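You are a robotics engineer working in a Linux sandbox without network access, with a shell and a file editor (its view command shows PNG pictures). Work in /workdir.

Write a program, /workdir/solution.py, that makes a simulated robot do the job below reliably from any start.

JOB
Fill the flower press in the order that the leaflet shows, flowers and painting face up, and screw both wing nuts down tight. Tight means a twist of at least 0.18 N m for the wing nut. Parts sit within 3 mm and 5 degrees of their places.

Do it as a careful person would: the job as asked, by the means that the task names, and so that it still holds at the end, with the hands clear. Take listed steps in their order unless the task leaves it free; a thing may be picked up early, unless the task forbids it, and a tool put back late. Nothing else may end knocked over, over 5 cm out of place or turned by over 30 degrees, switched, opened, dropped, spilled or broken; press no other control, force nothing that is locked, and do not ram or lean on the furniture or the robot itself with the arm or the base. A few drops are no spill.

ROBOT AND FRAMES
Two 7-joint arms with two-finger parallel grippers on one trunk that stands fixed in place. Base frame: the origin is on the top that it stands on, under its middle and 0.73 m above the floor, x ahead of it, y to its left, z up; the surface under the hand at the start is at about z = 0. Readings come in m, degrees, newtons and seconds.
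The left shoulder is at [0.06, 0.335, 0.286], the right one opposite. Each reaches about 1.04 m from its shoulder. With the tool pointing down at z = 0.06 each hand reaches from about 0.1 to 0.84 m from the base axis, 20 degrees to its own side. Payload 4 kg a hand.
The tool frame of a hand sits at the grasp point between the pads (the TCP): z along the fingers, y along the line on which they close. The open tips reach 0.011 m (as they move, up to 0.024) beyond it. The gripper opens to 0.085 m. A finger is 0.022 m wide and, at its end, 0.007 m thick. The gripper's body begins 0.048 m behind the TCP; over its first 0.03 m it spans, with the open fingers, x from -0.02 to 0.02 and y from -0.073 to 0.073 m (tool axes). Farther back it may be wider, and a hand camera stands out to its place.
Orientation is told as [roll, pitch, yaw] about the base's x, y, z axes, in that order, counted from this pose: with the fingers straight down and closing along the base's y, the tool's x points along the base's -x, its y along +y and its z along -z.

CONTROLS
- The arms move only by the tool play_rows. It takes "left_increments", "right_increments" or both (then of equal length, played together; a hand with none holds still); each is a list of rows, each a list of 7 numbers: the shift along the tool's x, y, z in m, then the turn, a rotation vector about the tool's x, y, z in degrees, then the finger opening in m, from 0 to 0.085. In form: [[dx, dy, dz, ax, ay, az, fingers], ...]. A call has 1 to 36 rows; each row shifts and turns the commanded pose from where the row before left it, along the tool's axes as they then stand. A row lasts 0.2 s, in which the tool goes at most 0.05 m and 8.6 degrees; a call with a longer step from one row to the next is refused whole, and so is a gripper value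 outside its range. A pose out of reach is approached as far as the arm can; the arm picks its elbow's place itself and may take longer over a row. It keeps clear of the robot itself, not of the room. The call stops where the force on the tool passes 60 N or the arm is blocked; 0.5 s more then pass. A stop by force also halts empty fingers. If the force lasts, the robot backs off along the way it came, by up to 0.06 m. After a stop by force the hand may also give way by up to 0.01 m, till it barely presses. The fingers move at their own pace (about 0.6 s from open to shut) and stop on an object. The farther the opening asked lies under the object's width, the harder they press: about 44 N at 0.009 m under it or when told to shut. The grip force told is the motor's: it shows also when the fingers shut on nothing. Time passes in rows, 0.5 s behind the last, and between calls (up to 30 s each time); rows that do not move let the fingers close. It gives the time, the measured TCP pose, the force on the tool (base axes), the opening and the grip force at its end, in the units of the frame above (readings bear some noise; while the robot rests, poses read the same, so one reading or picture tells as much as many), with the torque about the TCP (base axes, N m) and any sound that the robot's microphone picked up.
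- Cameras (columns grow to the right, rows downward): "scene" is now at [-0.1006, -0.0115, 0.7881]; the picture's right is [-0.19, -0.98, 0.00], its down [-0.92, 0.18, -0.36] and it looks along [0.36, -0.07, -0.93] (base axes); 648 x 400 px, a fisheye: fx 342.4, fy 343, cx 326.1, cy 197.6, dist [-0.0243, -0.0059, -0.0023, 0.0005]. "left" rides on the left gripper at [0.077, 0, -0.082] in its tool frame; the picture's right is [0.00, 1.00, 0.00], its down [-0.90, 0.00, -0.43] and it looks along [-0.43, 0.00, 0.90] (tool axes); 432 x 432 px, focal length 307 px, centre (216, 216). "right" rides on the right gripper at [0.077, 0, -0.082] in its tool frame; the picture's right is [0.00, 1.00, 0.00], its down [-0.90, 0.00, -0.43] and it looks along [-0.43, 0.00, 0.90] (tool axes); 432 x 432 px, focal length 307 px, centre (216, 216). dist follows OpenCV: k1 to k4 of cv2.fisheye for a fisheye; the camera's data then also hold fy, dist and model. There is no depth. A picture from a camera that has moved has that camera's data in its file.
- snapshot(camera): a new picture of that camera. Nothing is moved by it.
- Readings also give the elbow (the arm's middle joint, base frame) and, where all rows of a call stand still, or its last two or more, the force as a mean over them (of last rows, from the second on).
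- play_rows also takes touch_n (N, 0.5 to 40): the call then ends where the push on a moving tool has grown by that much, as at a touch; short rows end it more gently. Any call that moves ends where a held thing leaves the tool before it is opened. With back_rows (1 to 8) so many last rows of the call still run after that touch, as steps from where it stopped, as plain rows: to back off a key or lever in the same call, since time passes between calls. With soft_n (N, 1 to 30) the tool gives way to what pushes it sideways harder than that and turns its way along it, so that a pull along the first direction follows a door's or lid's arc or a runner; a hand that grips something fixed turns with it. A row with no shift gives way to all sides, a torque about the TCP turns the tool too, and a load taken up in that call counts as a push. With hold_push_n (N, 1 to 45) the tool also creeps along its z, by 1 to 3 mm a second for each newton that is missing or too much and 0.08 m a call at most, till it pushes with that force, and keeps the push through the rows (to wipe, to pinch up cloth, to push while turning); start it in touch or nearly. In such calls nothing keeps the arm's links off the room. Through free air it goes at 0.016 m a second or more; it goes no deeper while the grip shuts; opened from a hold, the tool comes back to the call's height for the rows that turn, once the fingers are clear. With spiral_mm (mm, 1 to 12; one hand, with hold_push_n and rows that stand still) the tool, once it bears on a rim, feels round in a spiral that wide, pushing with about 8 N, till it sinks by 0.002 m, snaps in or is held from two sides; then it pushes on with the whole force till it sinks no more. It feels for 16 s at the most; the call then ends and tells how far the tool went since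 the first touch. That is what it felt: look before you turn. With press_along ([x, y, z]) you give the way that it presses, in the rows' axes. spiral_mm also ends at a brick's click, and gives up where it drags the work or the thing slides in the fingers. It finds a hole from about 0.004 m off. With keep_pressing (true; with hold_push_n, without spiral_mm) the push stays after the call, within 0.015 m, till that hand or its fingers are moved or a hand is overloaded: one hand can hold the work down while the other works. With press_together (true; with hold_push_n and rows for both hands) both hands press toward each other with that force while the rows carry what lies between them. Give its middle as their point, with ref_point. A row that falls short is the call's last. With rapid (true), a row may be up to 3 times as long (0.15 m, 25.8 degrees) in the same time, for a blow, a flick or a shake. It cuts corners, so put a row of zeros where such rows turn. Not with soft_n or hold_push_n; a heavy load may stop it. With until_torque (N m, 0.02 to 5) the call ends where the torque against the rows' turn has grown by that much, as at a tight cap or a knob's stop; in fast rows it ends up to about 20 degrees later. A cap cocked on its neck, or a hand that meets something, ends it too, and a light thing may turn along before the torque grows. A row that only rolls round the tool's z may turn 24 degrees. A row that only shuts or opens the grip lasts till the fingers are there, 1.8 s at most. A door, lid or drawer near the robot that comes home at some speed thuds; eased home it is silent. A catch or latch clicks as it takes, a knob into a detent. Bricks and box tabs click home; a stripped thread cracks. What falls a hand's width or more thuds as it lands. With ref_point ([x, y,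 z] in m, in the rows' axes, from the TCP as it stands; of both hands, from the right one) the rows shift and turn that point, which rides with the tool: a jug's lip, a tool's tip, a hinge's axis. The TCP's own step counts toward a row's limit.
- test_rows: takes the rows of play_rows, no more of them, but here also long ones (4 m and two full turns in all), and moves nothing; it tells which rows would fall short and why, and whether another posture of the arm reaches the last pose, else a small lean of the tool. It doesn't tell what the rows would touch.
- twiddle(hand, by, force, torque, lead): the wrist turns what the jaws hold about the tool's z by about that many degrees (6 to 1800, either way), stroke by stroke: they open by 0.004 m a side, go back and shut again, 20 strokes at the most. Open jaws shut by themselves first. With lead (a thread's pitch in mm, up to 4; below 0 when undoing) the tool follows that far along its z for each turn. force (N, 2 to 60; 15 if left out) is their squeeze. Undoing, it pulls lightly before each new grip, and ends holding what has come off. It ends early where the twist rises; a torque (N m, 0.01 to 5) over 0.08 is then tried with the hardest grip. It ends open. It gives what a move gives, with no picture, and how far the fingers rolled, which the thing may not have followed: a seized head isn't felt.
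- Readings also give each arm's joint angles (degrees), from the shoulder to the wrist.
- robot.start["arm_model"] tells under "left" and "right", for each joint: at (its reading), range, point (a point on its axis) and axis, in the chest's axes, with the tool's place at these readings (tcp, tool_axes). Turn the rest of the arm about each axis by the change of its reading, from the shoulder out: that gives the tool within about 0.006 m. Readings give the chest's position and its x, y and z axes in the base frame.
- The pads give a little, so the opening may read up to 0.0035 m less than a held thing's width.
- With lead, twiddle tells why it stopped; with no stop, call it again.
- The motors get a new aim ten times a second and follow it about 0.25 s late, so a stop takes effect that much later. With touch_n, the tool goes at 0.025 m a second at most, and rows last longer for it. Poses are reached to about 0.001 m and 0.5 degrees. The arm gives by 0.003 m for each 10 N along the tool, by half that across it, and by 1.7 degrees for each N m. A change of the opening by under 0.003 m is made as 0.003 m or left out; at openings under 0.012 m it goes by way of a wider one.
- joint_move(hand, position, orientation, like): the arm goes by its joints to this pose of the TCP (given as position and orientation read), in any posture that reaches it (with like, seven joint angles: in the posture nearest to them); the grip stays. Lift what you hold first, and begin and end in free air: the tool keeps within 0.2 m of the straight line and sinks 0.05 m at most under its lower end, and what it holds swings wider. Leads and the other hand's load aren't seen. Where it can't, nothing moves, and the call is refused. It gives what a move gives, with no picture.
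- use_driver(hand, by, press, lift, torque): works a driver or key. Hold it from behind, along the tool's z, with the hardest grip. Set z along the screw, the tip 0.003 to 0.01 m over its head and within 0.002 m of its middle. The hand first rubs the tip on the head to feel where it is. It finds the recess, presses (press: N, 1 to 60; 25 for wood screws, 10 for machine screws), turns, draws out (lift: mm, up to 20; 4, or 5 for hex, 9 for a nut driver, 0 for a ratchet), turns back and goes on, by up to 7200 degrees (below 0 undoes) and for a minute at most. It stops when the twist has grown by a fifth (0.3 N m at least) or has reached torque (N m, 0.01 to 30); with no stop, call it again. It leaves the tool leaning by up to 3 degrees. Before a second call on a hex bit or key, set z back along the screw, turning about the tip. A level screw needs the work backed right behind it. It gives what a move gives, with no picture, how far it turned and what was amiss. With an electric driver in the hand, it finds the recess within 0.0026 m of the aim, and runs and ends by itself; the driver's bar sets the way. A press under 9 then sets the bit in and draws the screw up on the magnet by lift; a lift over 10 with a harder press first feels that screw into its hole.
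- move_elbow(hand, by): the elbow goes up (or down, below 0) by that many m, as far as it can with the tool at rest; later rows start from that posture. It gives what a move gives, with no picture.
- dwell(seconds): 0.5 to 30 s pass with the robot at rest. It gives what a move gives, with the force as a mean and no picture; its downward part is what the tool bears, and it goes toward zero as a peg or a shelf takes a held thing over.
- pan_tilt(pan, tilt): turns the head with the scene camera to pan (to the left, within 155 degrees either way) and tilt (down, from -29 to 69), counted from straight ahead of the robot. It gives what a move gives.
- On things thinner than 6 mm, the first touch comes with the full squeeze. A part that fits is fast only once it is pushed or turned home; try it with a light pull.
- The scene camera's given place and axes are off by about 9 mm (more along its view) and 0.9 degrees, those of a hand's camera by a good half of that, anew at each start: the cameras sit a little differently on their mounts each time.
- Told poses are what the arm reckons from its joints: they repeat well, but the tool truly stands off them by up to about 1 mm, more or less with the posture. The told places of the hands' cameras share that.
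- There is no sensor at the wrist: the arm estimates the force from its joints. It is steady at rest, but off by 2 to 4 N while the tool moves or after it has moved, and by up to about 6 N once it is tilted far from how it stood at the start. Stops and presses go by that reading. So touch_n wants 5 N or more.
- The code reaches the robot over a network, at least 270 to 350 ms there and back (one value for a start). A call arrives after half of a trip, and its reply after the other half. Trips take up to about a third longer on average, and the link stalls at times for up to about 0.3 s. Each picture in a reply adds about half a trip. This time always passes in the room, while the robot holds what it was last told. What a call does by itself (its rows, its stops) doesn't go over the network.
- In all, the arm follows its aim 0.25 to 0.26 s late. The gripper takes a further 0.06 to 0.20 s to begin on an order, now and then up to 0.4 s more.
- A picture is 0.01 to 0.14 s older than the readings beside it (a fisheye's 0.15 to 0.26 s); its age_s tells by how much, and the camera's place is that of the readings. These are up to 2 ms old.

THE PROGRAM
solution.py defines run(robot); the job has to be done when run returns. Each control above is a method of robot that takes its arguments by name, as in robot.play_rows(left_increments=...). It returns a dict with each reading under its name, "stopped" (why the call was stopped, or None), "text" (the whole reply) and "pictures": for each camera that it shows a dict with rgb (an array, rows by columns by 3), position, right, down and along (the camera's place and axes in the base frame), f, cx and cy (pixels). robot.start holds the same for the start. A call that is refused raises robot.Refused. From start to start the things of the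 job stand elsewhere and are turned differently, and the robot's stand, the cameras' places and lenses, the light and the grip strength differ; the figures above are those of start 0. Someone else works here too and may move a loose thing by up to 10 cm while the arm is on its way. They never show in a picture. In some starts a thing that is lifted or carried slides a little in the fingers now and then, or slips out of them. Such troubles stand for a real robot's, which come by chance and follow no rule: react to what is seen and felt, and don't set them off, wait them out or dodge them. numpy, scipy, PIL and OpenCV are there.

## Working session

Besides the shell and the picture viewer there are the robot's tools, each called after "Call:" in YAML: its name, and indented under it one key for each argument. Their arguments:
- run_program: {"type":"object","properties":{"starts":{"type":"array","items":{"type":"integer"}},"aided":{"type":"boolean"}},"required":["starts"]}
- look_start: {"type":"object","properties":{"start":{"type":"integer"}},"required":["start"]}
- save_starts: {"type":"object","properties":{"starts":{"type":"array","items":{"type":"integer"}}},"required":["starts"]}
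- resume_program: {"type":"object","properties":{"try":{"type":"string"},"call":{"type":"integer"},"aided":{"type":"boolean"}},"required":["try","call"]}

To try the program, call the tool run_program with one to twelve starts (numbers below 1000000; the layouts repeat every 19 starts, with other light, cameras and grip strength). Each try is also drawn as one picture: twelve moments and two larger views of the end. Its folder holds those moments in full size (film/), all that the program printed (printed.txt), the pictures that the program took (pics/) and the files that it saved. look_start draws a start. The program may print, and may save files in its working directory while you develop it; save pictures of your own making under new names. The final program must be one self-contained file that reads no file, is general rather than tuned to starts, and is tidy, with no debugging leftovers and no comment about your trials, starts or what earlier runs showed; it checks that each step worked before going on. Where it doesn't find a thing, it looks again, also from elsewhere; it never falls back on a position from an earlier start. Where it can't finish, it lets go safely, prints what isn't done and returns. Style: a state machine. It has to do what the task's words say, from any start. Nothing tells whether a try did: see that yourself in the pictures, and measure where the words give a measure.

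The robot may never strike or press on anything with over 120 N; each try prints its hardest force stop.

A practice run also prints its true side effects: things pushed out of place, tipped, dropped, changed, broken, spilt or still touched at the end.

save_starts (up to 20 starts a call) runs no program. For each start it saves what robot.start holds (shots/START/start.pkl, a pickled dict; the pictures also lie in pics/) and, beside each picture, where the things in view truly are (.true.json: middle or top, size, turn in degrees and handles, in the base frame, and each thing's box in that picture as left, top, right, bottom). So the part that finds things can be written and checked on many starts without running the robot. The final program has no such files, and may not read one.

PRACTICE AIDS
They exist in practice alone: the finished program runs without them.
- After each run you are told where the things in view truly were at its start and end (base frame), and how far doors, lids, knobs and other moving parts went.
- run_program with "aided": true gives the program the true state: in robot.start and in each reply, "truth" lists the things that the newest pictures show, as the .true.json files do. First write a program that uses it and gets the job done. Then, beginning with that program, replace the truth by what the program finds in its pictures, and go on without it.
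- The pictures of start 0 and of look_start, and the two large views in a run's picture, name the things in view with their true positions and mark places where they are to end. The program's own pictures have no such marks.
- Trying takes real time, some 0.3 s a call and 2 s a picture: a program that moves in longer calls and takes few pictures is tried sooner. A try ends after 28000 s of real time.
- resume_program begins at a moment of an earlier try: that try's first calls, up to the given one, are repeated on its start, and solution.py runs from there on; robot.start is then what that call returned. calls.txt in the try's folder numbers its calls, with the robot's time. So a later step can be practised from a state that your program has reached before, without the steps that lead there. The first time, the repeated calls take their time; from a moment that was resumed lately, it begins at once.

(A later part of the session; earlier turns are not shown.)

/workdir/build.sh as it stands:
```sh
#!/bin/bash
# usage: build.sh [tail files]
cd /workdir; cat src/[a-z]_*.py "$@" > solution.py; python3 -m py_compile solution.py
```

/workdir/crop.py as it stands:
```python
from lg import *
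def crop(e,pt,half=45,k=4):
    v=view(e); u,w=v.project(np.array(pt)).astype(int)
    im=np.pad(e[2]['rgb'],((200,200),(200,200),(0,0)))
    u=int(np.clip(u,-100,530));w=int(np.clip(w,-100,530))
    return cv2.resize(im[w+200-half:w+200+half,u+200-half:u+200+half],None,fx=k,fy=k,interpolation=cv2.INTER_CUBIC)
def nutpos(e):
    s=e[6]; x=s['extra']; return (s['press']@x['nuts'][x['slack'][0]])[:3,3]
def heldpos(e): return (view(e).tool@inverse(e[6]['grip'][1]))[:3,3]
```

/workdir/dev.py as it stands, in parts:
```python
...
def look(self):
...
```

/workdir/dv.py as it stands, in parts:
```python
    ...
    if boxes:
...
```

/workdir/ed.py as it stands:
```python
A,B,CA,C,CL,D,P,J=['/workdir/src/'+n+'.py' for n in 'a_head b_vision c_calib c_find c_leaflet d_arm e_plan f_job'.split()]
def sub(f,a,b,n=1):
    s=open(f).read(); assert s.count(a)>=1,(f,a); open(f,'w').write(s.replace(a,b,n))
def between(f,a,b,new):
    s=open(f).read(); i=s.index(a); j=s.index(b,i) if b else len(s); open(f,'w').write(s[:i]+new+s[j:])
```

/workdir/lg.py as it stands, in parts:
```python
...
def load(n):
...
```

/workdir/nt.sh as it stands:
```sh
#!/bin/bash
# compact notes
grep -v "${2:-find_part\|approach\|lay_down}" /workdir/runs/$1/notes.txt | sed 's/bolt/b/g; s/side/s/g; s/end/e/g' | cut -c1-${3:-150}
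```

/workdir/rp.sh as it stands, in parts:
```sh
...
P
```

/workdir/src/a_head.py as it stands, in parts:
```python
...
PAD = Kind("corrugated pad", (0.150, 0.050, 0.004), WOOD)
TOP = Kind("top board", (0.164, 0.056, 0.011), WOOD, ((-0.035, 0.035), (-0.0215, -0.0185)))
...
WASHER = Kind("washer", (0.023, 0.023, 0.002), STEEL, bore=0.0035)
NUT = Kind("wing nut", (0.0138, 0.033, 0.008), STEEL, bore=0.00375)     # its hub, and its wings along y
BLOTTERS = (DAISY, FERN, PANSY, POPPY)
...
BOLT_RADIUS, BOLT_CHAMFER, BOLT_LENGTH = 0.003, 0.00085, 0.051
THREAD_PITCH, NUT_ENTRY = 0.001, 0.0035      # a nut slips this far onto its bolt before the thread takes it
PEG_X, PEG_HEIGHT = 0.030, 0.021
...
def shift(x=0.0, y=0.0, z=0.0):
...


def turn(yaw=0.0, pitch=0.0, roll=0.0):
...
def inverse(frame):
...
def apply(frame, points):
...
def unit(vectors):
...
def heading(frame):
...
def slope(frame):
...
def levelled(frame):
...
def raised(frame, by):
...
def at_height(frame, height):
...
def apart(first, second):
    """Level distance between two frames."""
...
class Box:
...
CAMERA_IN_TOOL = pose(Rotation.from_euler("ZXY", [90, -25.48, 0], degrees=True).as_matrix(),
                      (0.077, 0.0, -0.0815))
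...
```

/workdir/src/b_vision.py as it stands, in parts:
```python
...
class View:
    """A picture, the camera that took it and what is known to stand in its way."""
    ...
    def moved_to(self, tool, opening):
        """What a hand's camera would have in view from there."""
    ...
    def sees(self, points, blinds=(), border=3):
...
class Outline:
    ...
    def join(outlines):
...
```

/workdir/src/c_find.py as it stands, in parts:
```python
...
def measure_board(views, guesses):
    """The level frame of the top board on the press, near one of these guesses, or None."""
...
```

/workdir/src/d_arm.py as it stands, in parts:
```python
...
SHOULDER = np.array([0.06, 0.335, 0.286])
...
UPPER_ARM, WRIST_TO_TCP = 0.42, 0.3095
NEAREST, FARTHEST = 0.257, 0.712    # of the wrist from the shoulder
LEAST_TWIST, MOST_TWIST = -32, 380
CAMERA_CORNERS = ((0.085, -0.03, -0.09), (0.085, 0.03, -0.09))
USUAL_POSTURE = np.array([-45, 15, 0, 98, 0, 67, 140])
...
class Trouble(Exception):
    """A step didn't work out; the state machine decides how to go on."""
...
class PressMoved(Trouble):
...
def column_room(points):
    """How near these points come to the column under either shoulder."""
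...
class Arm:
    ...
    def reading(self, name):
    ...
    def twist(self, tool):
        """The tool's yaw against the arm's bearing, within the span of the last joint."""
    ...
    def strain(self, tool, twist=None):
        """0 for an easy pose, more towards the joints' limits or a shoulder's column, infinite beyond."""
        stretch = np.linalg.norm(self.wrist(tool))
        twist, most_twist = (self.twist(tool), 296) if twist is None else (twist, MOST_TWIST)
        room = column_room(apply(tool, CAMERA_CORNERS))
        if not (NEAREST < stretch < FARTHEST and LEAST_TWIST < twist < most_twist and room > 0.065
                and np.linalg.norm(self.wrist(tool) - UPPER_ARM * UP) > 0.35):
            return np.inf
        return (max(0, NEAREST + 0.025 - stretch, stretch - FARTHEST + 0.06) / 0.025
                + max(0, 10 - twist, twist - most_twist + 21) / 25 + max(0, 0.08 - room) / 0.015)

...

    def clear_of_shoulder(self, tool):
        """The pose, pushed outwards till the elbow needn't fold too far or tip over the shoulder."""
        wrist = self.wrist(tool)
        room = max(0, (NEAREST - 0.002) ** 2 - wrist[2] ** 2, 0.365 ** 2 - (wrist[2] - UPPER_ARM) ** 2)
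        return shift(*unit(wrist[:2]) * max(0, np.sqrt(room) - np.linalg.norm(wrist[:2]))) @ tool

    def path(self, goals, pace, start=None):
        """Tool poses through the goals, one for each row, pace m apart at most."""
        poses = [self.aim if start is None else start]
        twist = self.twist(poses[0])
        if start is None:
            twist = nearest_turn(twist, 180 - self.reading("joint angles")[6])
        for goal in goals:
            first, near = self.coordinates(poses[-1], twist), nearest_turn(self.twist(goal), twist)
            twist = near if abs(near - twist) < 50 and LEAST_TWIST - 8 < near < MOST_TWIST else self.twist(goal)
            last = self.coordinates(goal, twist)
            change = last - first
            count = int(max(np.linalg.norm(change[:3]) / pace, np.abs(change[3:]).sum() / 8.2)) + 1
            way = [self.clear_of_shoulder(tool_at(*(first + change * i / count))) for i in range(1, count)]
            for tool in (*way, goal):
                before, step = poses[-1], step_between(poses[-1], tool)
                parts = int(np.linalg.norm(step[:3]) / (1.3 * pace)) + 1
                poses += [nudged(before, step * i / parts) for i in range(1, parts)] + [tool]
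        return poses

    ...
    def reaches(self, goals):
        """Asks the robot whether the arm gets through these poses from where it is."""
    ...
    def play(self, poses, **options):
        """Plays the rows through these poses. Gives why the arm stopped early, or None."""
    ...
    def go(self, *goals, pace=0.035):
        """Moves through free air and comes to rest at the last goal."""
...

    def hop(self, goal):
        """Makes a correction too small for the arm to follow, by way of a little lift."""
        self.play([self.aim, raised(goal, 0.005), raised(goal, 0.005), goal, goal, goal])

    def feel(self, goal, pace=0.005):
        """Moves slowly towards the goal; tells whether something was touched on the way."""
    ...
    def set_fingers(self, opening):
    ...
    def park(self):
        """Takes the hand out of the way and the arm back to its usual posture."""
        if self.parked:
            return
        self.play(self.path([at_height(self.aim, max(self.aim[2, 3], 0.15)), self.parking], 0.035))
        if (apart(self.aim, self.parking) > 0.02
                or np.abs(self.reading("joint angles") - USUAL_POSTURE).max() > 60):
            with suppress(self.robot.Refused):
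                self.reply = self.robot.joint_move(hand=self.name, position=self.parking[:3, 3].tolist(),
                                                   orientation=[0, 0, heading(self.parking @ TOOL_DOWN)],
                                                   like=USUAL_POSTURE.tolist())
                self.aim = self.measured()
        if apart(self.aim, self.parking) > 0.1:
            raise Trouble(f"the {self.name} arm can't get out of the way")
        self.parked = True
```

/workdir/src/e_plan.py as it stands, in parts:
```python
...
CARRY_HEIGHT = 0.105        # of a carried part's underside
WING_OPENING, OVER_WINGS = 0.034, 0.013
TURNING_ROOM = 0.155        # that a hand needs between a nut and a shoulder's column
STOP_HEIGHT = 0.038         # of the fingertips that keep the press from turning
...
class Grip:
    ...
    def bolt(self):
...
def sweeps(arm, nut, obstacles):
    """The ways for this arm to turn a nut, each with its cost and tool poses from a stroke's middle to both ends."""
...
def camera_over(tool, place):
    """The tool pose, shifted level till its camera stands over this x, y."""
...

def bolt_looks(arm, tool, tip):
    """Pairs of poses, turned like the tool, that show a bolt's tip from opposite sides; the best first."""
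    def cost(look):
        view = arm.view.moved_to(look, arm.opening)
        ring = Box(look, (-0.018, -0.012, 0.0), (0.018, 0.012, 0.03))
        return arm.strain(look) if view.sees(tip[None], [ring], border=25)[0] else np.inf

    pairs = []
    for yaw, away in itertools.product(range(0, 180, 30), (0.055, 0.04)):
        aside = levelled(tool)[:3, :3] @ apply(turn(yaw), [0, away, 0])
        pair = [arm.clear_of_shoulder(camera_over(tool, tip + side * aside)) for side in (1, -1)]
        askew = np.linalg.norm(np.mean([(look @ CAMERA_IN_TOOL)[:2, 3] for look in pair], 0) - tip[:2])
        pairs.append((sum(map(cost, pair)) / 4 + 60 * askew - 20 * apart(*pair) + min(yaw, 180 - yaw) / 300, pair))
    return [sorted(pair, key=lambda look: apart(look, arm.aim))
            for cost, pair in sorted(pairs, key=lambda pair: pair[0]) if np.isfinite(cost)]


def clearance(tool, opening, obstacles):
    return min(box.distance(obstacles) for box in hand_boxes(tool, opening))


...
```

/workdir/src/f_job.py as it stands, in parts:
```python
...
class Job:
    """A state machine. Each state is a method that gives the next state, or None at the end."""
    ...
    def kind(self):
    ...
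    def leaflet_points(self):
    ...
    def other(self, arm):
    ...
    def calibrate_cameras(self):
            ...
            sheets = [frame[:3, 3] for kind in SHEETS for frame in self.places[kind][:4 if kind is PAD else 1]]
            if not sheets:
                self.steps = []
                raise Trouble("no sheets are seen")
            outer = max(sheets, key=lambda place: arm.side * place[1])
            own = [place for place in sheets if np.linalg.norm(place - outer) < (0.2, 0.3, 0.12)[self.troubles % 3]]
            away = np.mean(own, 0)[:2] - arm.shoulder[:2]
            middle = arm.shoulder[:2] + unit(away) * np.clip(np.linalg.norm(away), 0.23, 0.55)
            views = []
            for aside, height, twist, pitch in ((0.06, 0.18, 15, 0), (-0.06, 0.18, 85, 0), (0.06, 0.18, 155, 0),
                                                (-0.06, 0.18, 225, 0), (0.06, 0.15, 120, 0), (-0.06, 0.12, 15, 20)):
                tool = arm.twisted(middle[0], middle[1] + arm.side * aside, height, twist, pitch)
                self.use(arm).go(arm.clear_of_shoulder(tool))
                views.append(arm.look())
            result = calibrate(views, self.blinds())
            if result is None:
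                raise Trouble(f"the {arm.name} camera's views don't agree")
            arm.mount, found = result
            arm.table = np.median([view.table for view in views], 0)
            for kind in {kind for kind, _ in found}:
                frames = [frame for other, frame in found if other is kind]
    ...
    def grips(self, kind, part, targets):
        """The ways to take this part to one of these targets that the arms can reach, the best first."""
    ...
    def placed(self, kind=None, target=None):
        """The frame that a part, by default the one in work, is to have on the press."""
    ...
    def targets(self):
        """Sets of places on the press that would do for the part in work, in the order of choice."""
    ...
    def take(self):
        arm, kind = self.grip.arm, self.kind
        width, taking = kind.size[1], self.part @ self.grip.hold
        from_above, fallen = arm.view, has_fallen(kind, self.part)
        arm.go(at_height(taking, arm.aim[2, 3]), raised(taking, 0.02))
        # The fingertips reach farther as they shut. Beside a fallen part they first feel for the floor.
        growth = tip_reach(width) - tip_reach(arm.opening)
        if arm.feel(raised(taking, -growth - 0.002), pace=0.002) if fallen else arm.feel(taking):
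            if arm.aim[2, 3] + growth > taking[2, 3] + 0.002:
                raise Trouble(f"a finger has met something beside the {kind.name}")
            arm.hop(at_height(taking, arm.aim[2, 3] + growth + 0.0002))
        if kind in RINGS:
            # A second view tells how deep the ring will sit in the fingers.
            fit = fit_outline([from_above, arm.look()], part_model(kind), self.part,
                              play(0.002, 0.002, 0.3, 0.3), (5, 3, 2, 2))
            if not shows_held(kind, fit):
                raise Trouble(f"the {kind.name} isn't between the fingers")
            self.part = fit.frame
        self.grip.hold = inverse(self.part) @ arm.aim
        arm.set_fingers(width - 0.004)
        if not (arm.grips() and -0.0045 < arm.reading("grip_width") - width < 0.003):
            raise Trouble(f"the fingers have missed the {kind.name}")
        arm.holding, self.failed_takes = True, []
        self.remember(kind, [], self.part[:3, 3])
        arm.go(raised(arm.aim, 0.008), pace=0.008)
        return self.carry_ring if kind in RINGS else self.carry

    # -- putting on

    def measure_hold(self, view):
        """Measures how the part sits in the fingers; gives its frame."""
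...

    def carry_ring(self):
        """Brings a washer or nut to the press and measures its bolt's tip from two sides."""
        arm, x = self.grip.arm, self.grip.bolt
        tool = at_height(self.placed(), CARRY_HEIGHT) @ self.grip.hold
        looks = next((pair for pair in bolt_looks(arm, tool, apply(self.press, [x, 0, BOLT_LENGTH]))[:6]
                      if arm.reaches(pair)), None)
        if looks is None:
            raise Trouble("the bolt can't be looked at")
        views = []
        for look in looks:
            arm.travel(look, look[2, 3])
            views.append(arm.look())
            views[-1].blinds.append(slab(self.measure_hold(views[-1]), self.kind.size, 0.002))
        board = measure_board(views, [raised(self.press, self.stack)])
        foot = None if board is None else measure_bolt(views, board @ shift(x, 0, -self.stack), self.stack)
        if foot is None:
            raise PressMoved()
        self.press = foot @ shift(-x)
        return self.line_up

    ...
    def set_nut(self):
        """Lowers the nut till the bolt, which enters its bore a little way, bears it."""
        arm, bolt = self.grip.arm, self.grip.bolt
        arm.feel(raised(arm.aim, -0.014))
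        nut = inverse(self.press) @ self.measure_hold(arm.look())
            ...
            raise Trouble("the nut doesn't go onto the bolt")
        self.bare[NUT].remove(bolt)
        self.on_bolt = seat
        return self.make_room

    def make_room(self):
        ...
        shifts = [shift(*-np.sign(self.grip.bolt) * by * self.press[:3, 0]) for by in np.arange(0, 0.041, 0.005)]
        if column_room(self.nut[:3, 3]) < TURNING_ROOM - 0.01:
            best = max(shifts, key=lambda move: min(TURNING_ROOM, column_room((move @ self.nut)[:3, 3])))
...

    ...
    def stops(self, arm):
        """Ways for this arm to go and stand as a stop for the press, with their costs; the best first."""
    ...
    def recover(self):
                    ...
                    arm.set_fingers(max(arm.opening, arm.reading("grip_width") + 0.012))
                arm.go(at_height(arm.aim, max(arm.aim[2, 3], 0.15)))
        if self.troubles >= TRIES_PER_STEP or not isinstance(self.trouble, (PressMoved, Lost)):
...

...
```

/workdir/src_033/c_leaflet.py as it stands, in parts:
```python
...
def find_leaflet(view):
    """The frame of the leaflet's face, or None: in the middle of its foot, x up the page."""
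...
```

```bash
cd /workdir; ./nt.sh 040_start6 "find_part\|approach\|lay_down\|thread\|check_place" 170 | tail -52; ./nt.sh 040_start10 "find_part\|approach\|lay_down\|thread\|check_place\|recover" 170 | tail -18; ./rp.sh 040_start10 9 372 | cut -c1-330; ./nt.sh 040_start1 "find_part\|approach\|lay_down\|thread\|check_place\|recover\|go_on" 170 | tail -20 | head -6
```

```text
492 c272 survey_press [73:74] [ 227.6 -224.4   14.6] y164.5 s0.1
492 c272 go_on [74:74] 
499 c279 plan [76:76] top board [ 411.9 -106.1   10.5] y137.9 s0.1 left pitch 8 cost 0.9
512 c285 take [77:77] w 0.0559 f 19.1 hold [ 2.7  0.  11.1] y-180.0 s8.0
517 c292 carry [77:78] [ 227.3 -224.3   15.8] y164.6 s0.0 hold [ 2.3 -0.  11.1] y179.9 s8.2
523 c296 line_up [78:80] hold [ 2.2  0.3 11. ] y179.8 s8.2 e-17/1.00 hole+8/1.00 hole-24/1.00 s+37/1.00 s-37/0.95
542 c307 plan [83:83] washer [ 463.6 -302.9   23. ] y94.8 s0.0 right pitch 22 cost 1.2
561 c314 take [84:85] w 0.0221 f 4.6 hold [ 2.6  1.  15.9] y-150.0 s21.7
572 c319 carry_ring [85:87] [ 228.  -223.8   16.4] y164.5 s0.0 hold [ 2.2  1.4 15.9] y-149.9 s21.6
575 c321 line_up [87:88] hold [ 2.3  1.4 16. ] y-149.9 s21.5 bore24/0.67 rim26/0.73
597 c333 plan [91:91] washer [469.9   9.6  23.1] y88.8 s0.0 left pitch 8 cost 0.9
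611 c340 take [92:93] w 0.0228 f 18.9 hold [ 0.7 -0.4 14.5] y179.9 s8.0
617 c345 carry_ring [93:95] [ 227.2 -224.4   15.7] y164.7 s0.0 hold [ 0.5 -0.3 14.5] y180.0 s7.9
620 c347 line_up [95:96] hold [ 0.5 -0.3 14.5] y-180.0 s8.3 bore24/0.79 rim26/0.77
639 c358 plan [99:99] wing nut [ 469.4 -362.6   29. ] y5.1 s0.0 right pitch 22 cost 1.3
651 c365 take [100:101] w 0.0324 f 5.8 hold [-8.2  0.7 15.8] y0.2 s22.1
660 c370 carry_ring [101:103] [ 228.  -223.6   15.6] y164.4 s0.0 hold [-7.9 -0.1 15.8] y0.2 s22.1
666 c374 line_up [103:105] hold [-7.8 -0.  15.9] y0.2 s22.0 bore24/0.79 rim28/0.86
!!! set_nut: Trouble("the nut doesn't go onto the b")
668 c376 set_nut [105:106] ?TypeError("'NoneType' object is not subscriptable")
670 c377 recover [106:106] 
670 c377 go_on [106:106] 
!!! carry_ring: Trouble("the wing nut can't be made out in the fingers")
672 c380 carry_ring [106:107] [ 228.  -223.6   15.6] y164.4 s0.0 hold [-7.   0.  15.8] y0.2 s22.1
674 c381 recover [107:107] 
674 c381 go_on [107:107] 
!!! carry_ring: Trouble("the wing nut can't be made out in the fingers")
679 c386 carry_ring [107:109] [ 228.  -223.6   15.6] y164.4 s0.0 hold [-6.3  0.1 17.1] y-0.5 s16.7
681 c387 recover [109:109] 
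681 c387 go_on [109:109] 
!!! carry_ring: PressMoved("the press isn't where it was")
686 c392 carry_ring [109:111] [ 228.  -223.6   15.6] y164.4 s0.0 hold [-8.5 -0.  18.8] y-1.5 s11.9
688 c393 recover [111:111] 
712 c409 survey_press [111:116] [ 228.  -223.6   15.6] y164.4 s0.0
719 c410 go_on [116:116] 
!!! carry_ring: Trouble("the wing nut can't be made out in the fingers")
723 c413 carry_ring [116:117] [ 228.  -223.6   15.6] y164.4 s0.0 hold [-8.5 -0.  18.8] y-1.5 s11.9
726 c414 recover [117:117] 
726 c414 go_on [117:117] 
!!! carry_ring: Trouble("the wing nut can't be made out in the fingers")
727 c417 carry_ring [117:118] [ 228.  -223.6   15.6] y164.4 s0.0 hold [-8.5 -0.  18.8] y-1.5 s11.9
729 c418 recover [118:118] 
729 c418 go_on [118:118] 
!!! carry_ring: Trouble("the wing nut can't be made out in the fingers")
731 c421 carry_ring [118:119] [ 228.  -223.6   15.6] y164.4 s0.0 hold [-8.5 -0.  18.8] y-1.5 s11.9
733 c422 recover [119:119] 
733 c422 go_on [119:119] 
!!! put_back: Lost('the part has slipped out of the fingers')
742 c424 put_back [119:119] 
746 c426 recover [119:119] 
746 c426 go_on [119:119] 
749 c427 finish [119:119] 
471 c277 line_up [84:87] hold [ 6.2 -0.3 12.3] y179.8 s16.0 e-17/1.00 hole-24/0.92 s+35/1.00 s-36/0.92
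488 c288 plan [90:90] washer [387.2  22.7  23.1] y76.7 s0.0 right pitch 8 cost 0.9
502 c295 take [91:92] w 0.0228 f 16.8 hold [-0.3 -0.3 14.1] y-89.9 s8.1
511 c300 carry_ring [92:94] [176.9 185.2  16.1] y-27.9 s0.0 hold [ 0.2 -0.  14.1] y-89.8 s8.2
523 c310 line_up [94:99] hold [ 0.3 -0.  14.1] y-89.8 s8.3 bore24/0.88 rim25/1.00
540 c321 plan [102:102] washer [411.9 457.8  23.1] y92.1 s0.0 left pitch 8 cost 0.8
551 c328 take [103:104] w 0.0228 f 17.3 hold [ 0.8  0.4 14. ] y-180.0 s8.2
558 c333 carry_ring [104:106] [177.6 186.6  15.6] y-27.9 s0.0 hold [ 0.6 -0.3 14. ] y179.9 s8.3
561 c335 line_up [106:107] hold [ 0.5 -0.2 14. ] y179.9 s8.2 bore24/0.83 rim28/0.93
578 c346 plan [110:110] wing nut [373.4 -36.   29. ] y-13.1 s0.0 right pitch 8 cost 0.9
591 c353 take [111:112] w 0.0323 f 16.9 hold [-2.9  0.  14.4] y-0.1 s7.9
600 c358 carry_ring [112:114] [177.  185.4  16. ] y-27.9 s0.0 hold [-2.8  0.1 14.5] y-0.1 s7.4
605 c362 line_up [114:116] hold [-2.7  0.1 14.5] y-0.1 s7.1 bore24/0.83 rim26/0.96
607 c364 set_nut [116:117] gap 6.5 hold [-2.6  0.2 14.5] y-0.1 s6.8 bore24/0.67 rim26/0.88
613 c367 make_room [117:117] [199.1 173.7  16. ] y-27.9 s0.0
626 c373 plan_turning [117:117] right span 195 j7 -96
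!!! inspect_nut: Trouble("the right arm doesn't reach its goal")
632 c376 inspect_nut [117:118] [199.1 173.7  16. ] y-27.9 s0.0 gap 6.5
#363 set_nut play_rows {'right_increments': 4, 'touch_n': 6.0}  [0.1254, 0.2147, 0.0855]  [0.2, 7.1, 1.7]  [0.7, -1.4, -0.6]  0.0323  17.1  [81.0, 45.7, 3.4, 80.8, -11.4, 55.5, 109.7] stopped in row 4 (right hand): the force on the tool changed by as much as was asked; the commanded pose now lies on the row's line, as far along 
#365 make_room play_rows {'right_increments': 7, 'touch_n': 6.0}  [0.1477, 0.2022, 0.0854]  [0.2, 7.1, 1.7]  [-0.3, 0.8, -0.2]  0.0323  17.2  [78.2, 44.9, 2.9, 82.5, -10.9, 54.8, 112.1]
#366 make_room play_rows {'right_increments': 2}  [0.1477, 0.2022, 0.0854]  [0.2, 7.1, 1.7]  [0.3, 0.7, -0.5]  0.0472  0.1  [78.3, 44.9, 2.9, 82.5, -10.9, 54.8, 112.1]
#367 make_room play_rows {'right_increments': 4}  [0.1476, 0.2026, 0.1253]  [0.2, 7.1, 1.7]  [1.1, -1.0, -1.4]  0.0472  0.1  [78.1, 41.8, 2.6, 80.2, -9.9, 60.2, 110.7]
#368 plan_turning test_rows {'right_increments': 23} right hand would fall short: row 4, 5, 6, 7, 8, 9, 10, 11, 12, 13, 14, 15, 16, 17 (row 4: the arm would meet the other arm; short by 0.001 m and 9.0 degrees; another posture of the arm reaches the last pose)
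#369 plan_turning test_rows {'right_increments': 24} right hand would fall short: row 4, 5, 6, 7, 8, 9, 10, 11, 12, 13, 14, 15, 16, 17, 18 (row 4: the arm would meet the other arm; short by 0.001 m and 9.0 degrees; another posture of the arm reaches the last pose)
#370 plan_turning test_rows {'right_increments': 26} every row is in reach
#371 plan_turning play_rows {'right_increments': 17}  [0.1449, 0.2019, 0.1102]  [-0.1, 0.0, -103.9]  [-1.0, -1.8, -1.8]  0.0344  0.1  [99.8, 44.8, 33.7, 83.9, -27.1, 59.6, 16.1]
#372 plan_turning play_rows {'right_increments': 14}  [0.1449, 0.2023, 0.1083]  [0.3, 0.0, 158.5]  [0.7, -1.3, -1.9]  0.0344  0.1  [105.9, 48.5, 46.3, 83.9, -37.1, 63.9, -74.1]
486 c278 carry [77:78] [209.  278.3  15.4] y23.3 s0.0 hold [-2.   0.3 11.5] y-0.0 s8.2
489 c280 line_up [78:79] hold [-2.   0.3 11.5] y-0.0 s8.1 e+17/1.00 hole+24/1.00 s+36/1.00 s-35/0.97
501 c294 plan [82:82] washer [440.  -31.2  23.1] y67.2 s0.0 right pitch 8 cost 1.0
517 c301 take [83:84] w 0.0211 f 17.4 hold [-0.7  0.5 13.5] y30.3 s7.8
!!! carry_ring: Trouble("the b can't be looked at")
517 c301 carry_ring [84:84] [209.  278.3  15.4] y23.3 s0.0 hold [-0.7  0.5 13.5] y30.3 s7.8
```

```bash
cd /workdir && ./rp.sh 040_start10 6 377 | cut -c1-360; echo; ./rp.sh 040_start6 14 377 | cut -c1-250;  python lg.py 040_start6 100:108 4 .9
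```

```text
#371 plan_turning play_rows {'right_increments': 17}  [0.1449, 0.2019, 0.1102]  [-0.1, 0.0, -103.9]  [-1.0, -1.8, -1.8]  0.0344  0.1  [99.8, 44.8, 33.7, 83.9, -27.1, 59.6, 16.1]
#372 plan_turning play_rows {'right_increments': 14}  [0.1449, 0.2023, 0.1083]  [0.3, 0.0, 158.5]  [0.7, -1.3, -1.9]  0.0344  0.1  [105.9, 48.5, 46.3, 83.9, -37.1, 63.9, -74.1]
#373 plan_turning move_elbow {'hand': 'right', 'by': 0.1}  [0.1446, 0.2031, 0.1089]  [0.1, 0.1, 158.5]  [0.0, -2.6, -2.2]  0.0344  0.1  [86.6, 42.1, 9.8, 83.0, -7.9, 55.6, -96.2] right hand out of reach, approached as far as the arm can: row 1
#375 inspect_nut play_rows {'right_increments': 27}  [0.1452, 0.2027, 0.1077]  [0.3, 0.2, -69.0]  [-2.1, -0.2, -0.8]  0.0344  0.1  [66.9, 44.8, -24.8, 82.6, 20.8, 56.8, 14.3] right hand out of reach, approached as far as the arm can: row 19 (row 19: the arm would meet the other arm; short by 0.0 m and 5.0 degrees)
#376 inspect_nut play_rows {'right_increments': 8}  [0.1451, 0.2027, 0.1075]  [0.2, 0.2, -69.1]  [-2.0, -0.2, -0.8]  0.0344  0.1  [67.0, 44.8, -24.7, 82.6, 20.8, 56.8, 14.2] right hand out of reach, approached as far as the arm can: row 1 (row 1: the arm would meet the other arm; short by 0.0 m and 8.0 degrees)
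#377 recover play_rows {'right_increments': 2}  [0.1452, 0.2027, 0.1076]  [0.2, 0.2, -69.1]  [-2.0, -0.3, -0.9]  0.0463  0.1  [67.0, 44.8, -24.7, 82.6, 20.8, 56.8, 14.2]

#357 plan play_rows {'left_increments': 27}  [0.3312, 0.6207, 0.2596]  [0.2, 0.3, 86.5]  [0.7, 0.8, 1.0]  0.0851  0.1  [-7.0, 20.0, 54.5, 99.1, -17.2, 70.2, 159.4]
#358 plan test_rows {'right_increments': 25} every row is in reach
#359 approach play_rows {'right_increments': 16}  [0.4295, -0.367, 0.1197]  [-0.3, 21.7, -175.3]  [1.5, 0.1, 0.0]  0.0471  0.1  [-14.5, 16.8, -4.3, 136.9, -41.1, 7.2, 55.3]
#361 take play_rows {'right_increments': 5}  [0.4616, -0.3629, 0.0648]  [0.3, 22.2, -174.6]  [1.1, 1.6, -0.1]  0.0471  0.0  [-23.9, 30.9, -20.0, 134.9, -40.6, -7.9, 55.2]
#362 take play_rows {'right_increments': 5, 'touch_n': 6.0}  [0.4617, -0.363, 0.0448]  [0.2, 22.1, -174.7]  [2.1, 0.8, 2.2]  0.0471  0.0  [-26.3, 35.5, -23.5, 135.4, -38.1, -13.3, 53.6]
#364 take play_rows {'right_increments': 2}  [0.4618, -0.363, 0.0449]  [0.2, 22.1, -174.6]  [2.2, 0.8, 2.2]  0.0324  5.6  [-26.3, 35.5, -23.6, 135.4, -38.1, -13.3, 53.6]
#365 take play_rows {'right_increments': 4}  [0.4611, -0.3634, 0.0527]  [0.3, 22.2, -174.6]  [0.9, 1.0, 1.2]  0.0324  5.8  [-25.6, 33.7, -22.4, 135.4, -38.8, -11.3, 54.0]
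#366 carry_ring test_rows {'right_increments': 28} every row is in reach
#367 carry_ring play_rows {'right_increments': 28}  [0.22, -0.251, 0.1207]  [0.5, 21.8, 15.0]  [-0.9, -0.8, 0.5]  0.0324  5.6  [-20.8, 31.6, -56.7, 130.4, 21.8, 54.8, 142.1]
#369 carry_ring play_rows {'right_increments': 6}  [0.1921, -0.1444, 0.1198]  [0.3, 22.0, 14.9]  [0.7, 0.5, -0.6]  0.0324  5.8  [1.2, 34.8, -55.5, 124.8, 17.2, 52.8, 126.5]
#371 line_up play_rows {'right_increments': 5}  [0.1751, -0.2053, 0.0945]  [0.1, 22.1, 14.8]  [-1.3, 0.5, -0.6]  0.0324  5.3  [-5.5, 34.4, -53.7, 135.0, 21.8, 45.1, 128.8]
#373 line_up play_rows {'right_increments': 5}  [0.1757, -0.2047, 0.0944]  [0.1, 22.1, 14.8]  [-1.2, 1.2, -0.2]  0.0324  5.0  [-5.5, 34.5, -53.8, 134.9, 21.9, 45.3, 128.7]
#375 set_nut play_rows {'right_increments': 4, 'touch_n': 6.0}  [0.1763, -0.205, 0.0819]  [0.5, 22.1, 14.9]  [-1.1, -1.1, 3.4]  0.0324  17.3  [-4.3, 36.4, -51.7, 135.6, 24.1, 42.7, 127.7]
#377 recover play_rows {'right_increments': 4}  [0.1752, -0.2045, 0.1486]  [0.6, 22.1, 14.9]  [-2.0, 0.6, -0.7]  0.0324  17.9  [-14.7, 26.3, -62.7, 130.9, 12.6, 55.9, 136.7]
```

View /workdir/v/m.png

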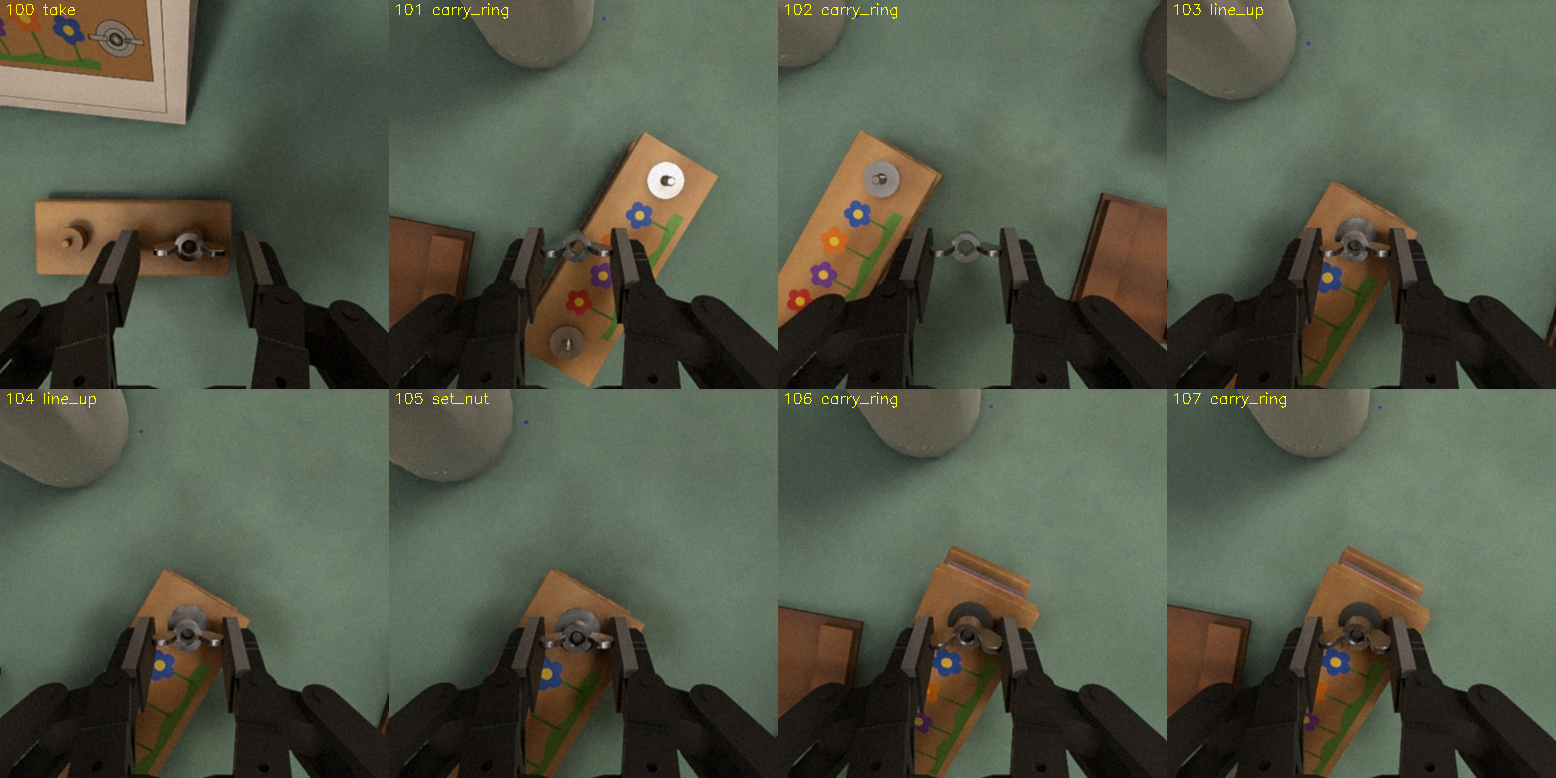

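```bash
cd /workdir && python - <<'P'
from ed import *
between(D,'    def clear_of_shoulder','    def path(','''    def kept_clear(self, tool):
        """The pose, shifted till the elbow needn't fold too far and the hand keeps off the columns."""
        wrist = self.wrist(tool)
        room = max(0, (NEAREST - 0.002) ** 2 - wrist[2] ** 2, 0.365 ** 2 - (wrist[2] - UPPER_ARM) ** 2)
        tool = shift(*unit(wrist[:2]) * max(0, np.sqrt(room) - np.linalg.norm(wrist[:2]))) @ tool
        away = unit(tool[:2, 3] - SHOULDER[:2] * [1, np.sign(tool[1, 3])])
        return shift(*away * max(0, COLUMN_ROOM + 0.008 - column_room(apply(tool, HAND_CORNERS)))) @ tool

''')
import re
for f in (D,P,J):
    s=open(f).read().replace('clear_of_shoulder','kept_clear').replace('CAMERA_CORNERS','HAND_CORNERS'); open(f,'w').write(s)
sub(D,'HAND_CORNERS = ((0.085, -0.03, -0.09), (0.085, 0.03, -0.09))','''HAND_CORNERS = ((0.085, -0.03, -0.09), (0.085, 0.03, -0.09), (0, -0.045, -0.09), (0, 0.045, -0.09), (-0.04, 0, -0.09))
COLUMN_ROOM = 0.071                 # that those need from the axis of the column under a shoulder''')
sub(D,'and room > 0.065','and room > COLUMN_ROOM')
sub(D,'max(0, 0.08 - room) / 0.015)','max(0, COLUMN_ROOM + 0.015 - room) / 0.012)')
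sub(D,'''    def hop(self, goal):''','''    def rise(self, height):
        """Goes up into free air, as far as it can."""
        above = at_height(self.aim, max(self.aim[2, 3], height))
        self.play(self.path([self.kept_clear(above)], 0.035))

    def hop(self, goal):''')
sub(D,'''        self.play(self.path([at_height(self.aim, max(self.aim[2, 3], 0.15)), self.parking], 0.035))''','''        self.rise(0.15)
        self.play(self.path([self.parking], 0.035))''')
sub(J,'arm.go(at_height(arm.aim, max(arm.aim[2, 3], 0.15)))','arm.rise(0.15)')
sub(J,'''        arm.go(raised(arm.aim, 0.008), pace=0.008)
''','''        arm.go(raised(arm.aim, 0.008), pace=0.008)
        if arm.reading("finger_force") < 12:
            arm.set_fingers(arm.opening - 0.004)
''')
between(P,'def bolt_looks(','def clearance','''def bolt_looks(arm, tool, tip):
    """Pairs of poses, turned like the tool, that show a bolt's tip from opposite sides, with their costs."""
    def cost(look):
        view = arm.view.moved_to(look, arm.opening)
        ring = Box(look, (-0.018, -0.017, -0.005), (0.018, 0.017, 0.03))
        return arm.strain(look) if view.sees(tip[None], [ring], border=25)[0] else np.inf

    for yaw, away in itertools.product(range(0, 180, 30), (0.055, 0.04)):
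        aside = levelled(tool)[:3, :3] @ apply(turn(yaw), [0, away, 0])
        pair = [arm.kept_clear(camera_over(tool, tip + side * aside)) for side in (1, -1)]
        askew = np.linalg.norm(np.mean([(look @ CAMERA_IN_TOOL)[:2, 3] for look in pair], 0) - tip[:2])
        yield (sum(map(cost, pair)) / 4 + 60 * askew - 20 * apart(*pair) + min(yaw, 180 - yaw) / 300,
               sorted(pair, key=lambda look: apart(look, arm.aim)))


''')
between(J,'    def carry_ring(self):','        views = []\n        for look in looks','''    def ring_way(self):
        """Settles how a held washer or nut is turned on its bolt; gives two poses for looking at the bolt."""
        arm, x, options = self.grip.arm, self.grip.bolt, []
        for yaw in range(0, 360, 30):
            target = shift(x) @ turn(yaw)
            placing = self.placed(target=target) @ self.grip.hold
            effort = arm.strain(placing) + abs(arm.twist(placing) - arm.twist(arm.aim)) / 500
            carried = at_height(self.placed(target=target), CARRY_HEIGHT) @ self.grip.hold
            options += [(effort + cost, target, [*looks, raised(placing, 0.03), placing])
                        for cost, looks in bolt_looks(arm, carried, apply(self.press, [x, 0, BOLT_LENGTH]))
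                        if np.isfinite(effort + cost)]
        for _, self.grip.target, way in sorted(options, key=lambda option: option[0])[:40:2]:
            if arm.reaches(way):
                return way[:2]
        raise Trouble("the bolt can't be looked at")

    def carry_ring(self):
        """Brings a washer or nut to the press and measures its bolt's tip from two sides."""
        arm, x = self.grip.arm, self.grip.bolt
''')
sub(J,'        for look in looks:\n','        for look in self.ring_way():\n')
between(J,'        arm.feel(raised(arm.aim, -0.014))','        self.bare[NUT].remove','''        touched = arm.feel(raised(arm.aim, -0.013))
        nut = inverse(self.press) @ self.measure_hold(arm.look())
        seat = shift(bolt, 0, BOLT_LENGTH - NUT_ENTRY + NUT.size[2]) @ turn(heading(nut))
        if nut[2, 3] > seat[2, 3] + 0.002:
            raise Trouble("the nut doesn't go onto the bolt")
        if not touched and measure_board([arm.view], [raised(self.press, self.stack)]) is None:
            raise PressMoved()
''')
P
./build.sh dev.py && python -c "import solution"; cat t34.py | head -40; python lg.py 040_start1 82:84 2 1; cp v/m.png v/m1.png
```

```text
from crop import *
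bad=0;n=0;neg=0;nn=0; cl=[]
for r in sorted(glob.glob('runs/027*')):
    L,S=load(r[5:])
    for i,e in enumerate(L):
        s=e[6]
        if e[0] in('check_layer','check_washer'):
            k=KINDS[s['steps'][0]]; pl=raised(levelled(s['press'])@s['grip'][2],s['stack']+k.size[2]); n+=1
            if not lies_on_press(view(e),k,pl,s['press']): print('FN',r,i,k.name)
            k2=KINDS[s['steps'][1]]
            if k2 not in RINGS and lies_on_press(view(e),k2,raised(pl,k2.size[2]),s['press']): print('FP',r,i,k2.name)
            if k is TOP and any(lies_on_press(view(e),WASHER,pl@shift(x,0,.002),s['press']) for x in BOLTS): print('FP washer')
        if e[0] in('approach','find_part') and s['steps'][0]=='wing nut':
            for f in spot_parts(view(e),NUT): 
                b=min(spot_parts(view(e),BLOCK),key=lambda b:apart(b.frame,f.frame))
                cl.append('%.2f/%d'%(along_wings(view(e),f.frame)[1],(heading(f.frame)-heading(b.frame)+90)%180-90))
        if e[0]=='approach' and s['steps'][0]=='washer': cl.append('w%.2f'%along_wings(view(e),raised(s['part'],0))[1])
print(n,*cl)
```

```bash
cd /workdir && wc -l t3[367].py x8.py && cat t36.py t37.py | head -70; ls shots | head -30
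```

```text
  14 t33.py
  15 t36.py
  30 t37.py
  24 x8.py
  83 total
from lg import *
import sys,time
for r in sys.argv[1:]:
  L,S=load(r)
  idx=[i for i,e in enumerate(L) if e[0]=='inspect_nut']
  for i in idx[::2]:
    s=L[i][6]; ex=s['extra']; vs=[view(L[i]),view(L[i+1])]; t=time.process_time()
    press=s['press']; nut=press@ex['on_bolt']; bolt=s['grip'][2][0,3]
    g=at_height(nut,.016+.039+.002+.008+.0065-.0005*ex['strokes']) if 'strokes' in ex else nut
    n=measure_nut(vs,g); foot=upright_at(n,press)
    b=measure_board(vs,[foot @ turn(yaw) @ shift(-bolt, 0, .039) for yaw in range(16, -44, -4)])
    print(i,np.round((n-g[:2,3])*1e3,1),desc(Fit(b,[])) if b is not None else None,'%.1f'%(time.process_time()-t))
  for i,e in enumerate(L):
    if e[0]=='carry_ring' and L[i-1][0]=='carry_ring':
      s=e[6]; b=measure_board([view(L[i-1]),view(e)],[raised(s['press'],.039)]); print('ring',i,None if b is None else np.round((b-s['press'])[:3,3]*1e3,1))
from lg import *
import json,sys,re
from multiprocessing import Pool
K=KINDS
def truth(n):
    T=json.load(open(glob.glob('shots/%d/pics/*scene*.true.json'%(n%19))[0])); T=T['things'] if isinstance(T,dict) else T
    t=[t for t in T if t['name']=='flower press base'][0]; return shift(*t['centre'][:2],.016)@turn(t['yaw'])
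def err(f,t):
    f=same_way(f,t); tips=[[x,0,.051] for x in BOLTS]; return (apply(f,tips)-apply(t,tips))[:,:2]*1e3
def one(r):
    L,S=load(r); t=truth(int(r.split('start')[1])); out=[]
    for i,e in enumerate(L):
        s=e[6]
        if e[0]=='carry' and s['steps'][0] not in('washer','wing nut') and apart(s['press'],t)<.004:
            k=K[s['steps'][0]]; v=view(e); v.blinds.append(slab(v.tool@inverse(s['grip'][1]),k.size,.002))
            g=at_height(levelled(s['press']),.016); m=press_model(s['stack'])
            fs=[fit_outline([v],m,g,play(0.005,0.002,0.25,3)),
                fit_outline([v],m,g,play(0.002,0.001,0.1,1),(4,2.5,2,2)),
                fit_outline([v],m,g,play(0.001,0.0005,0.1,.4),(4,2.5,2,2))]
            ms=[fit_outline([v],m,g,play(0.002,0.0005,0.1,1),(2.5,2,2),start=g@shift(x,y)) for x in(-.0012,0,.0012) for y in (-.0012,0,.0012)]
            fs.append(max(ms,key=lambda f:f.support()[1]))
            out.append((r,i,s['stack'],[(np.linalg.norm(err(f.frame,t),axis=1).max(),f.support()[1],shows_press(f)) for f in fs],fs[0].support('side')[0],np.linalg.norm(err(g,t),axis=1).max()))
    return out
if __name__=='__main__':
    R=[d.split('/')[1] for d in sorted(glob.glob('runs/027*')+glob.glob('runs/03[2-9]*'))]
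    O=sum(Pool(8).map(one,R),[]); pickle.dump(O,open('t37.pkl','wb'))
    for lo,hi in((0,15),(15,999)):
        o=[x for x in O if lo<=x[4]<hi]; E=np.array([[y[0] for y in x[3]]+[x[5]] for x in o]); print('side pts',lo,len(o)); print(np.percentile(E,[50,90,97,100],axis=0)); print('fail',np.sum([[not y[2] for y in x[3]] for x in o],0))
    for x in O:
        if max(y[0] for y in x[3])>1.7: print(x[0],x[1],x[2].__round__(3),x[4],' '.join('%.1f/%.2f'%y[:2] for y in x[3]),'%.1f'%x[5])
0
1
10
11
12
13
14
15
16
17
18
2
3
4
5
6
7
8
9
```

```bash
cd /workdir && cat > t38.py <<'P'
from lg import *
import json,sys,time
from multiprocessing import Pool
L,S=load('040_start10'); V0=view(L[92])
class R:
    def __init__(s,n): s.start=pickle.load(open(f'shots/{n}/start.pkl','rb'))
    def test_rows(s,**k): return {'text':''}
def things(n):
    o=[]
    for f in glob.glob(f'shots/{n}/pics/*.true.json'):
        T=json.load(open(f)); T=T['things'] if isinstance(T,dict) else T
        o+=[t for t in T if not any(t['name']==u['name'] and np.allclose(t['centre'],u['centre']) for u in o)]
    return o
def one(n):
    T=things(n); j=Job(R(n)); t=[t for t in T if t['name']=='flower press base'][0]
    j.press=shift(*t['centre'][:2],.016)@turn(t['yaw']); j.layers=[*BLOTTERS,PAD,PAD,PAD,PAD,TOP]
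    j.leaflet=find_leaflet(View(j.robot.start['pictures']['scene']))
    if j.leaflet is None: j.leaflet=shift(.55,0,0)@turn(0,-60)
    for a in j.arms: a.view=V0; a.aim=a.parking; a.reply=dict(a.reply); a.reply[a.name+'_joint angles']=USUAL_POSTURE
    out='%2d '%n
    for kind,name in((WASHER,'steel washer'),(NUT,'wing nut')):
        j.steps=[kind]
        for t in [t for t in T if t['name']==name]:
            j.part=shift(*t['centre'][:2],PEG_HEIGHT+kind.size[2])@turn(t['yaw']+90)
            for tg in j.targets():
                g=j.grips(kind,j.part,tg)
                if not g: out+=' NONE'; continue
                j.grip=g[0]; a=j.grip.arm; a.aim=j.part@j.grip.hold; a.opening=kind.size[1]-.004
                out+=' %s%d/%.1f'%(a.name[0],round(slope(j.grip.hold)),j.grip.cost)
                try: w=j.ring_way(); out+=':%.0f'%(apart(*w)*100)
                except Trouble: out+=':NOLOOK'
        out+=' |'
    for tg in j.targets():
        x=tg[0][0,3]; j.grip=Grip(j.arms[0],np.eye(4),shift(x),0); j.on_bolt=shift(x,0,.055); r0=column_room(j.nut[:3,3])
        if r0<TURNING_ROOM-.01:
            sh=[shift(*-np.sign(x)*by*j.press[:3,0]) for by in np.arange(0,.041,.005)]
            j.press=max(sh,key=lambda m:min(TURNING_ROOM,column_room((m@j.nut)[:3,3])))@j.press
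        sc={a:next((c for c,_ in j.stops(j.other(a))),4) for a in j.arms}
        o=sorted([(c+sc[t.arm],c,t) for a in j.arms for c,t,_ in sweeps(a,j.nut,j.leaflet_points())],key=lambda o:o[0])
        out+=' room%.0f>%.0f '%(r0*1e3,column_room(j.nut[:3,3])*1e3)+('%s%d c%.1f stop%.1f n%d'%(o[0][2].arm.name[0],o[0][2].span,o[0][1],sc[o[0][2].arm],len(o)) if o else 'NOSWEEP')
    return out
if __name__=='__main__':
    t=time.time(); print('\n'.join(Pool(2).map(one,range(19)))); print(time.time()-t)
P
./build.sh && python t38.py
```

```text
 0  l8/0.7:11 l8/0.6:11 r8/0.6:11 r8/0.7:11 | l8/0.7:11 l8/0.6:11 r8/0.7:11 r8/0.8:11 | room311>311 r195 c0.1 stop-0.3 n136 room413>413 l195 c0.1 stop2.7 n136
 1  l28/2.2:11 l16/0.9:11 r8/1.0:11 r8/0.9:11 | l28/2.3:11 l16/1.0:11 r16/1.2:11 r8/0.9:11 | room123>145 r195 c1.2 stop0.6 n19 room244>244 l195 c0.5 stop4.0 n136
 2  l8/0.7:11 l8/0.7:11 l8/0.8:11 l8/0.7:11 | l8/0.8:11 l8/0.8:11 l8/0.9:11 l8/0.7:11 | room240>240 l195 c0.6 stop-0.8 n136 room364>364 r195 c0.1 stop-0.7 n136
 3  l28/1.4:11 l8/0.7:11 r8/0.9:11 r8/0.8:11 | l28/2.3:11 l8/0.8:11 r8/0.9:11 r8/0.8:11 | room137>156 r195 c1.2 stop4.0 n33 room280>280 r195 c0.1 stop-0.5 n136
 4  l16/1.0:11 l8/0.8:11 r8/1.0:11 l8/0.8:11 | l16/1.2:11 l8/0.8:11 r8/1.0:11 r8/0.9:11 | room205>205 r195 c0.1 stop4.0 n68 room317>317 r195 c0.1 stop-0.6 n136
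 5  l8/0.9:11 l8/0.8:11 r8/0.9:11 r8/0.8:11 | l8/0.9:11 l8/0.8:11 r8/0.9:11 r8/0.8:11 | room266>266 l195 c0.1 stop-0.5 n136 room354>354 l195 c0.1 stop1.8 n136
 6  l8/1.0:11 l8/0.9:11 r22/1.2:11 r8/0.7:11 | l8/1.0:11 l8/0.9:11 r22/1.3:11 r8/0.7:11 | room167>167 l195 c0.3 stop-0.7 n68 room247>247 r195 c0.3 stop-0.6 n136
 7  r8/0.8:11 r8/0.8:11 | l8/0.7:11 l8/0.8:11 r8/0.8:11 r8/0.8:11 | room291>291 l195 c0.1 stop0.2 n136 room368>368 r195 c0.1 stop-0.2 n136
 8  l8/0.8:11 l8/0.7:11 r8/0.8:11 r8/0.8:11 | l8/0.8:11 l8/0.7:11 r8/0.9:11 r8/0.8:11 | room349>349 l195 c0.1 stop-0.5 n136 room435>435 r195 c0.1 stop1.2 n136
 9  r8/0.7:11 r8/0.6:11 r8/0.7:11 r8/0.8:11 | l8/0.8:11 l8/0.7:11 r8/0.7:11 r8/0.9:11 | room301>301 r195 c0.1 stop-0.5 n136 room360>360 l195 c0.1 stop0.8 n136
10  l28/1.5:11 l8/0.8:11 r8/0.9:11 l8/0.7:11 | l22/2.1:11 l8/0.9:11 r8/0.9:11 r8/0.7:11 | room136>158 r195 c1.0 stop1.5 n32 room273>273 r195 c0.1 stop0.7 n136
11  l8/0.8:11 l8/0.8:11 r8/0.8:11 r8/0.7:11 | l8/0.8:11 l8/0.8:11 r8/0.8:11 r8/0.7:11 | room375>375 l195 c0.1 stop-0.7 n136 room444>444 r195 c0.1 stop0.2 n136
12  l8/0.7:11 l8/0.6:11 r8/0.8:11 r8/0.8:11 | l8/0.7:11 l8/0.6:11 r8/0.9:11 r8/0.9:11 | room325>325 l195 c0.1 stop-0.5 n136 room410>410 r195 c0.1 stop0.5 n136
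13  l8/0.7:11 l8/0.7:11 r8/0.6:11 r8/0.6:11 | l8/0.7:11 l8/0.7:11 r8/0.7:11 r8/0.6:11 | room427>427 l195 c0.1 stop-0.7 n136 room489>489 r195 c0.1 stop-0.7 n136
14  l8/1.0:11 l8/0.9:11 r22/1.3:11 r8/0.7:11 | l8/1.1:11 l8/1.0:11 r16/1.3:11 r8/0.7:11 | room174>174 l195 c0.1 stop-0.6 n68 room229>229 r195 c1.0 stop-0.1 n136
15  l8/0.7:11 l8/0.6:11 r8/0.8:11 r8/0.7:11 | l8/0.7:11 l8/0.7:11 | room302>302 l195 c0.1 stop-0.4 n136 room381>381 r195 c0.1 stop-0.1 n136
16  l28/1.4:11 l16/0.9:11 r8/1.0:11 r8/0.9:11 | l28/1.5:11 l8/0.8:11 r8/0.9:11 r8/0.9:11 | room149>149 r195 c1.8 stop0.6 n13 room219>219 r195 c0.1 stop4.0 n68
17  l8/0.7:11 l8/0.8:11 r8/0.8:11 r8/0.7:11 | l8/0.7:11 l8/0.8:11 r8/0.8:11 r8/0.7:11 | room319>319 l195 c0.1 stop0.6 n136 room414>414 r195 c0.1 stop-0.6 n136
18  l22/1.2:11 l8/0.6:11 r8/0.8:11 l8/0.9:11 | l16/1.1:11 l8/0.6:11 r8/0.8:11 l8/1.0:11 | room180>180 r195 c0.1 stop0.2 n68 room245>245 l195 c0.4 stop0.9 n68
73.69569158554077
```

```bash
cd /workdir && python - <<'P'
from ed import *
sub(P,'TURNING_ROOM = 0.155','TURNING_ROOM = 0.16 ')
sub(J,'< TURNING_ROOM - 0.01:','< TURNING_ROOM - 0.005:')
P
./build.sh dev.py
```

```text
(no output)
```

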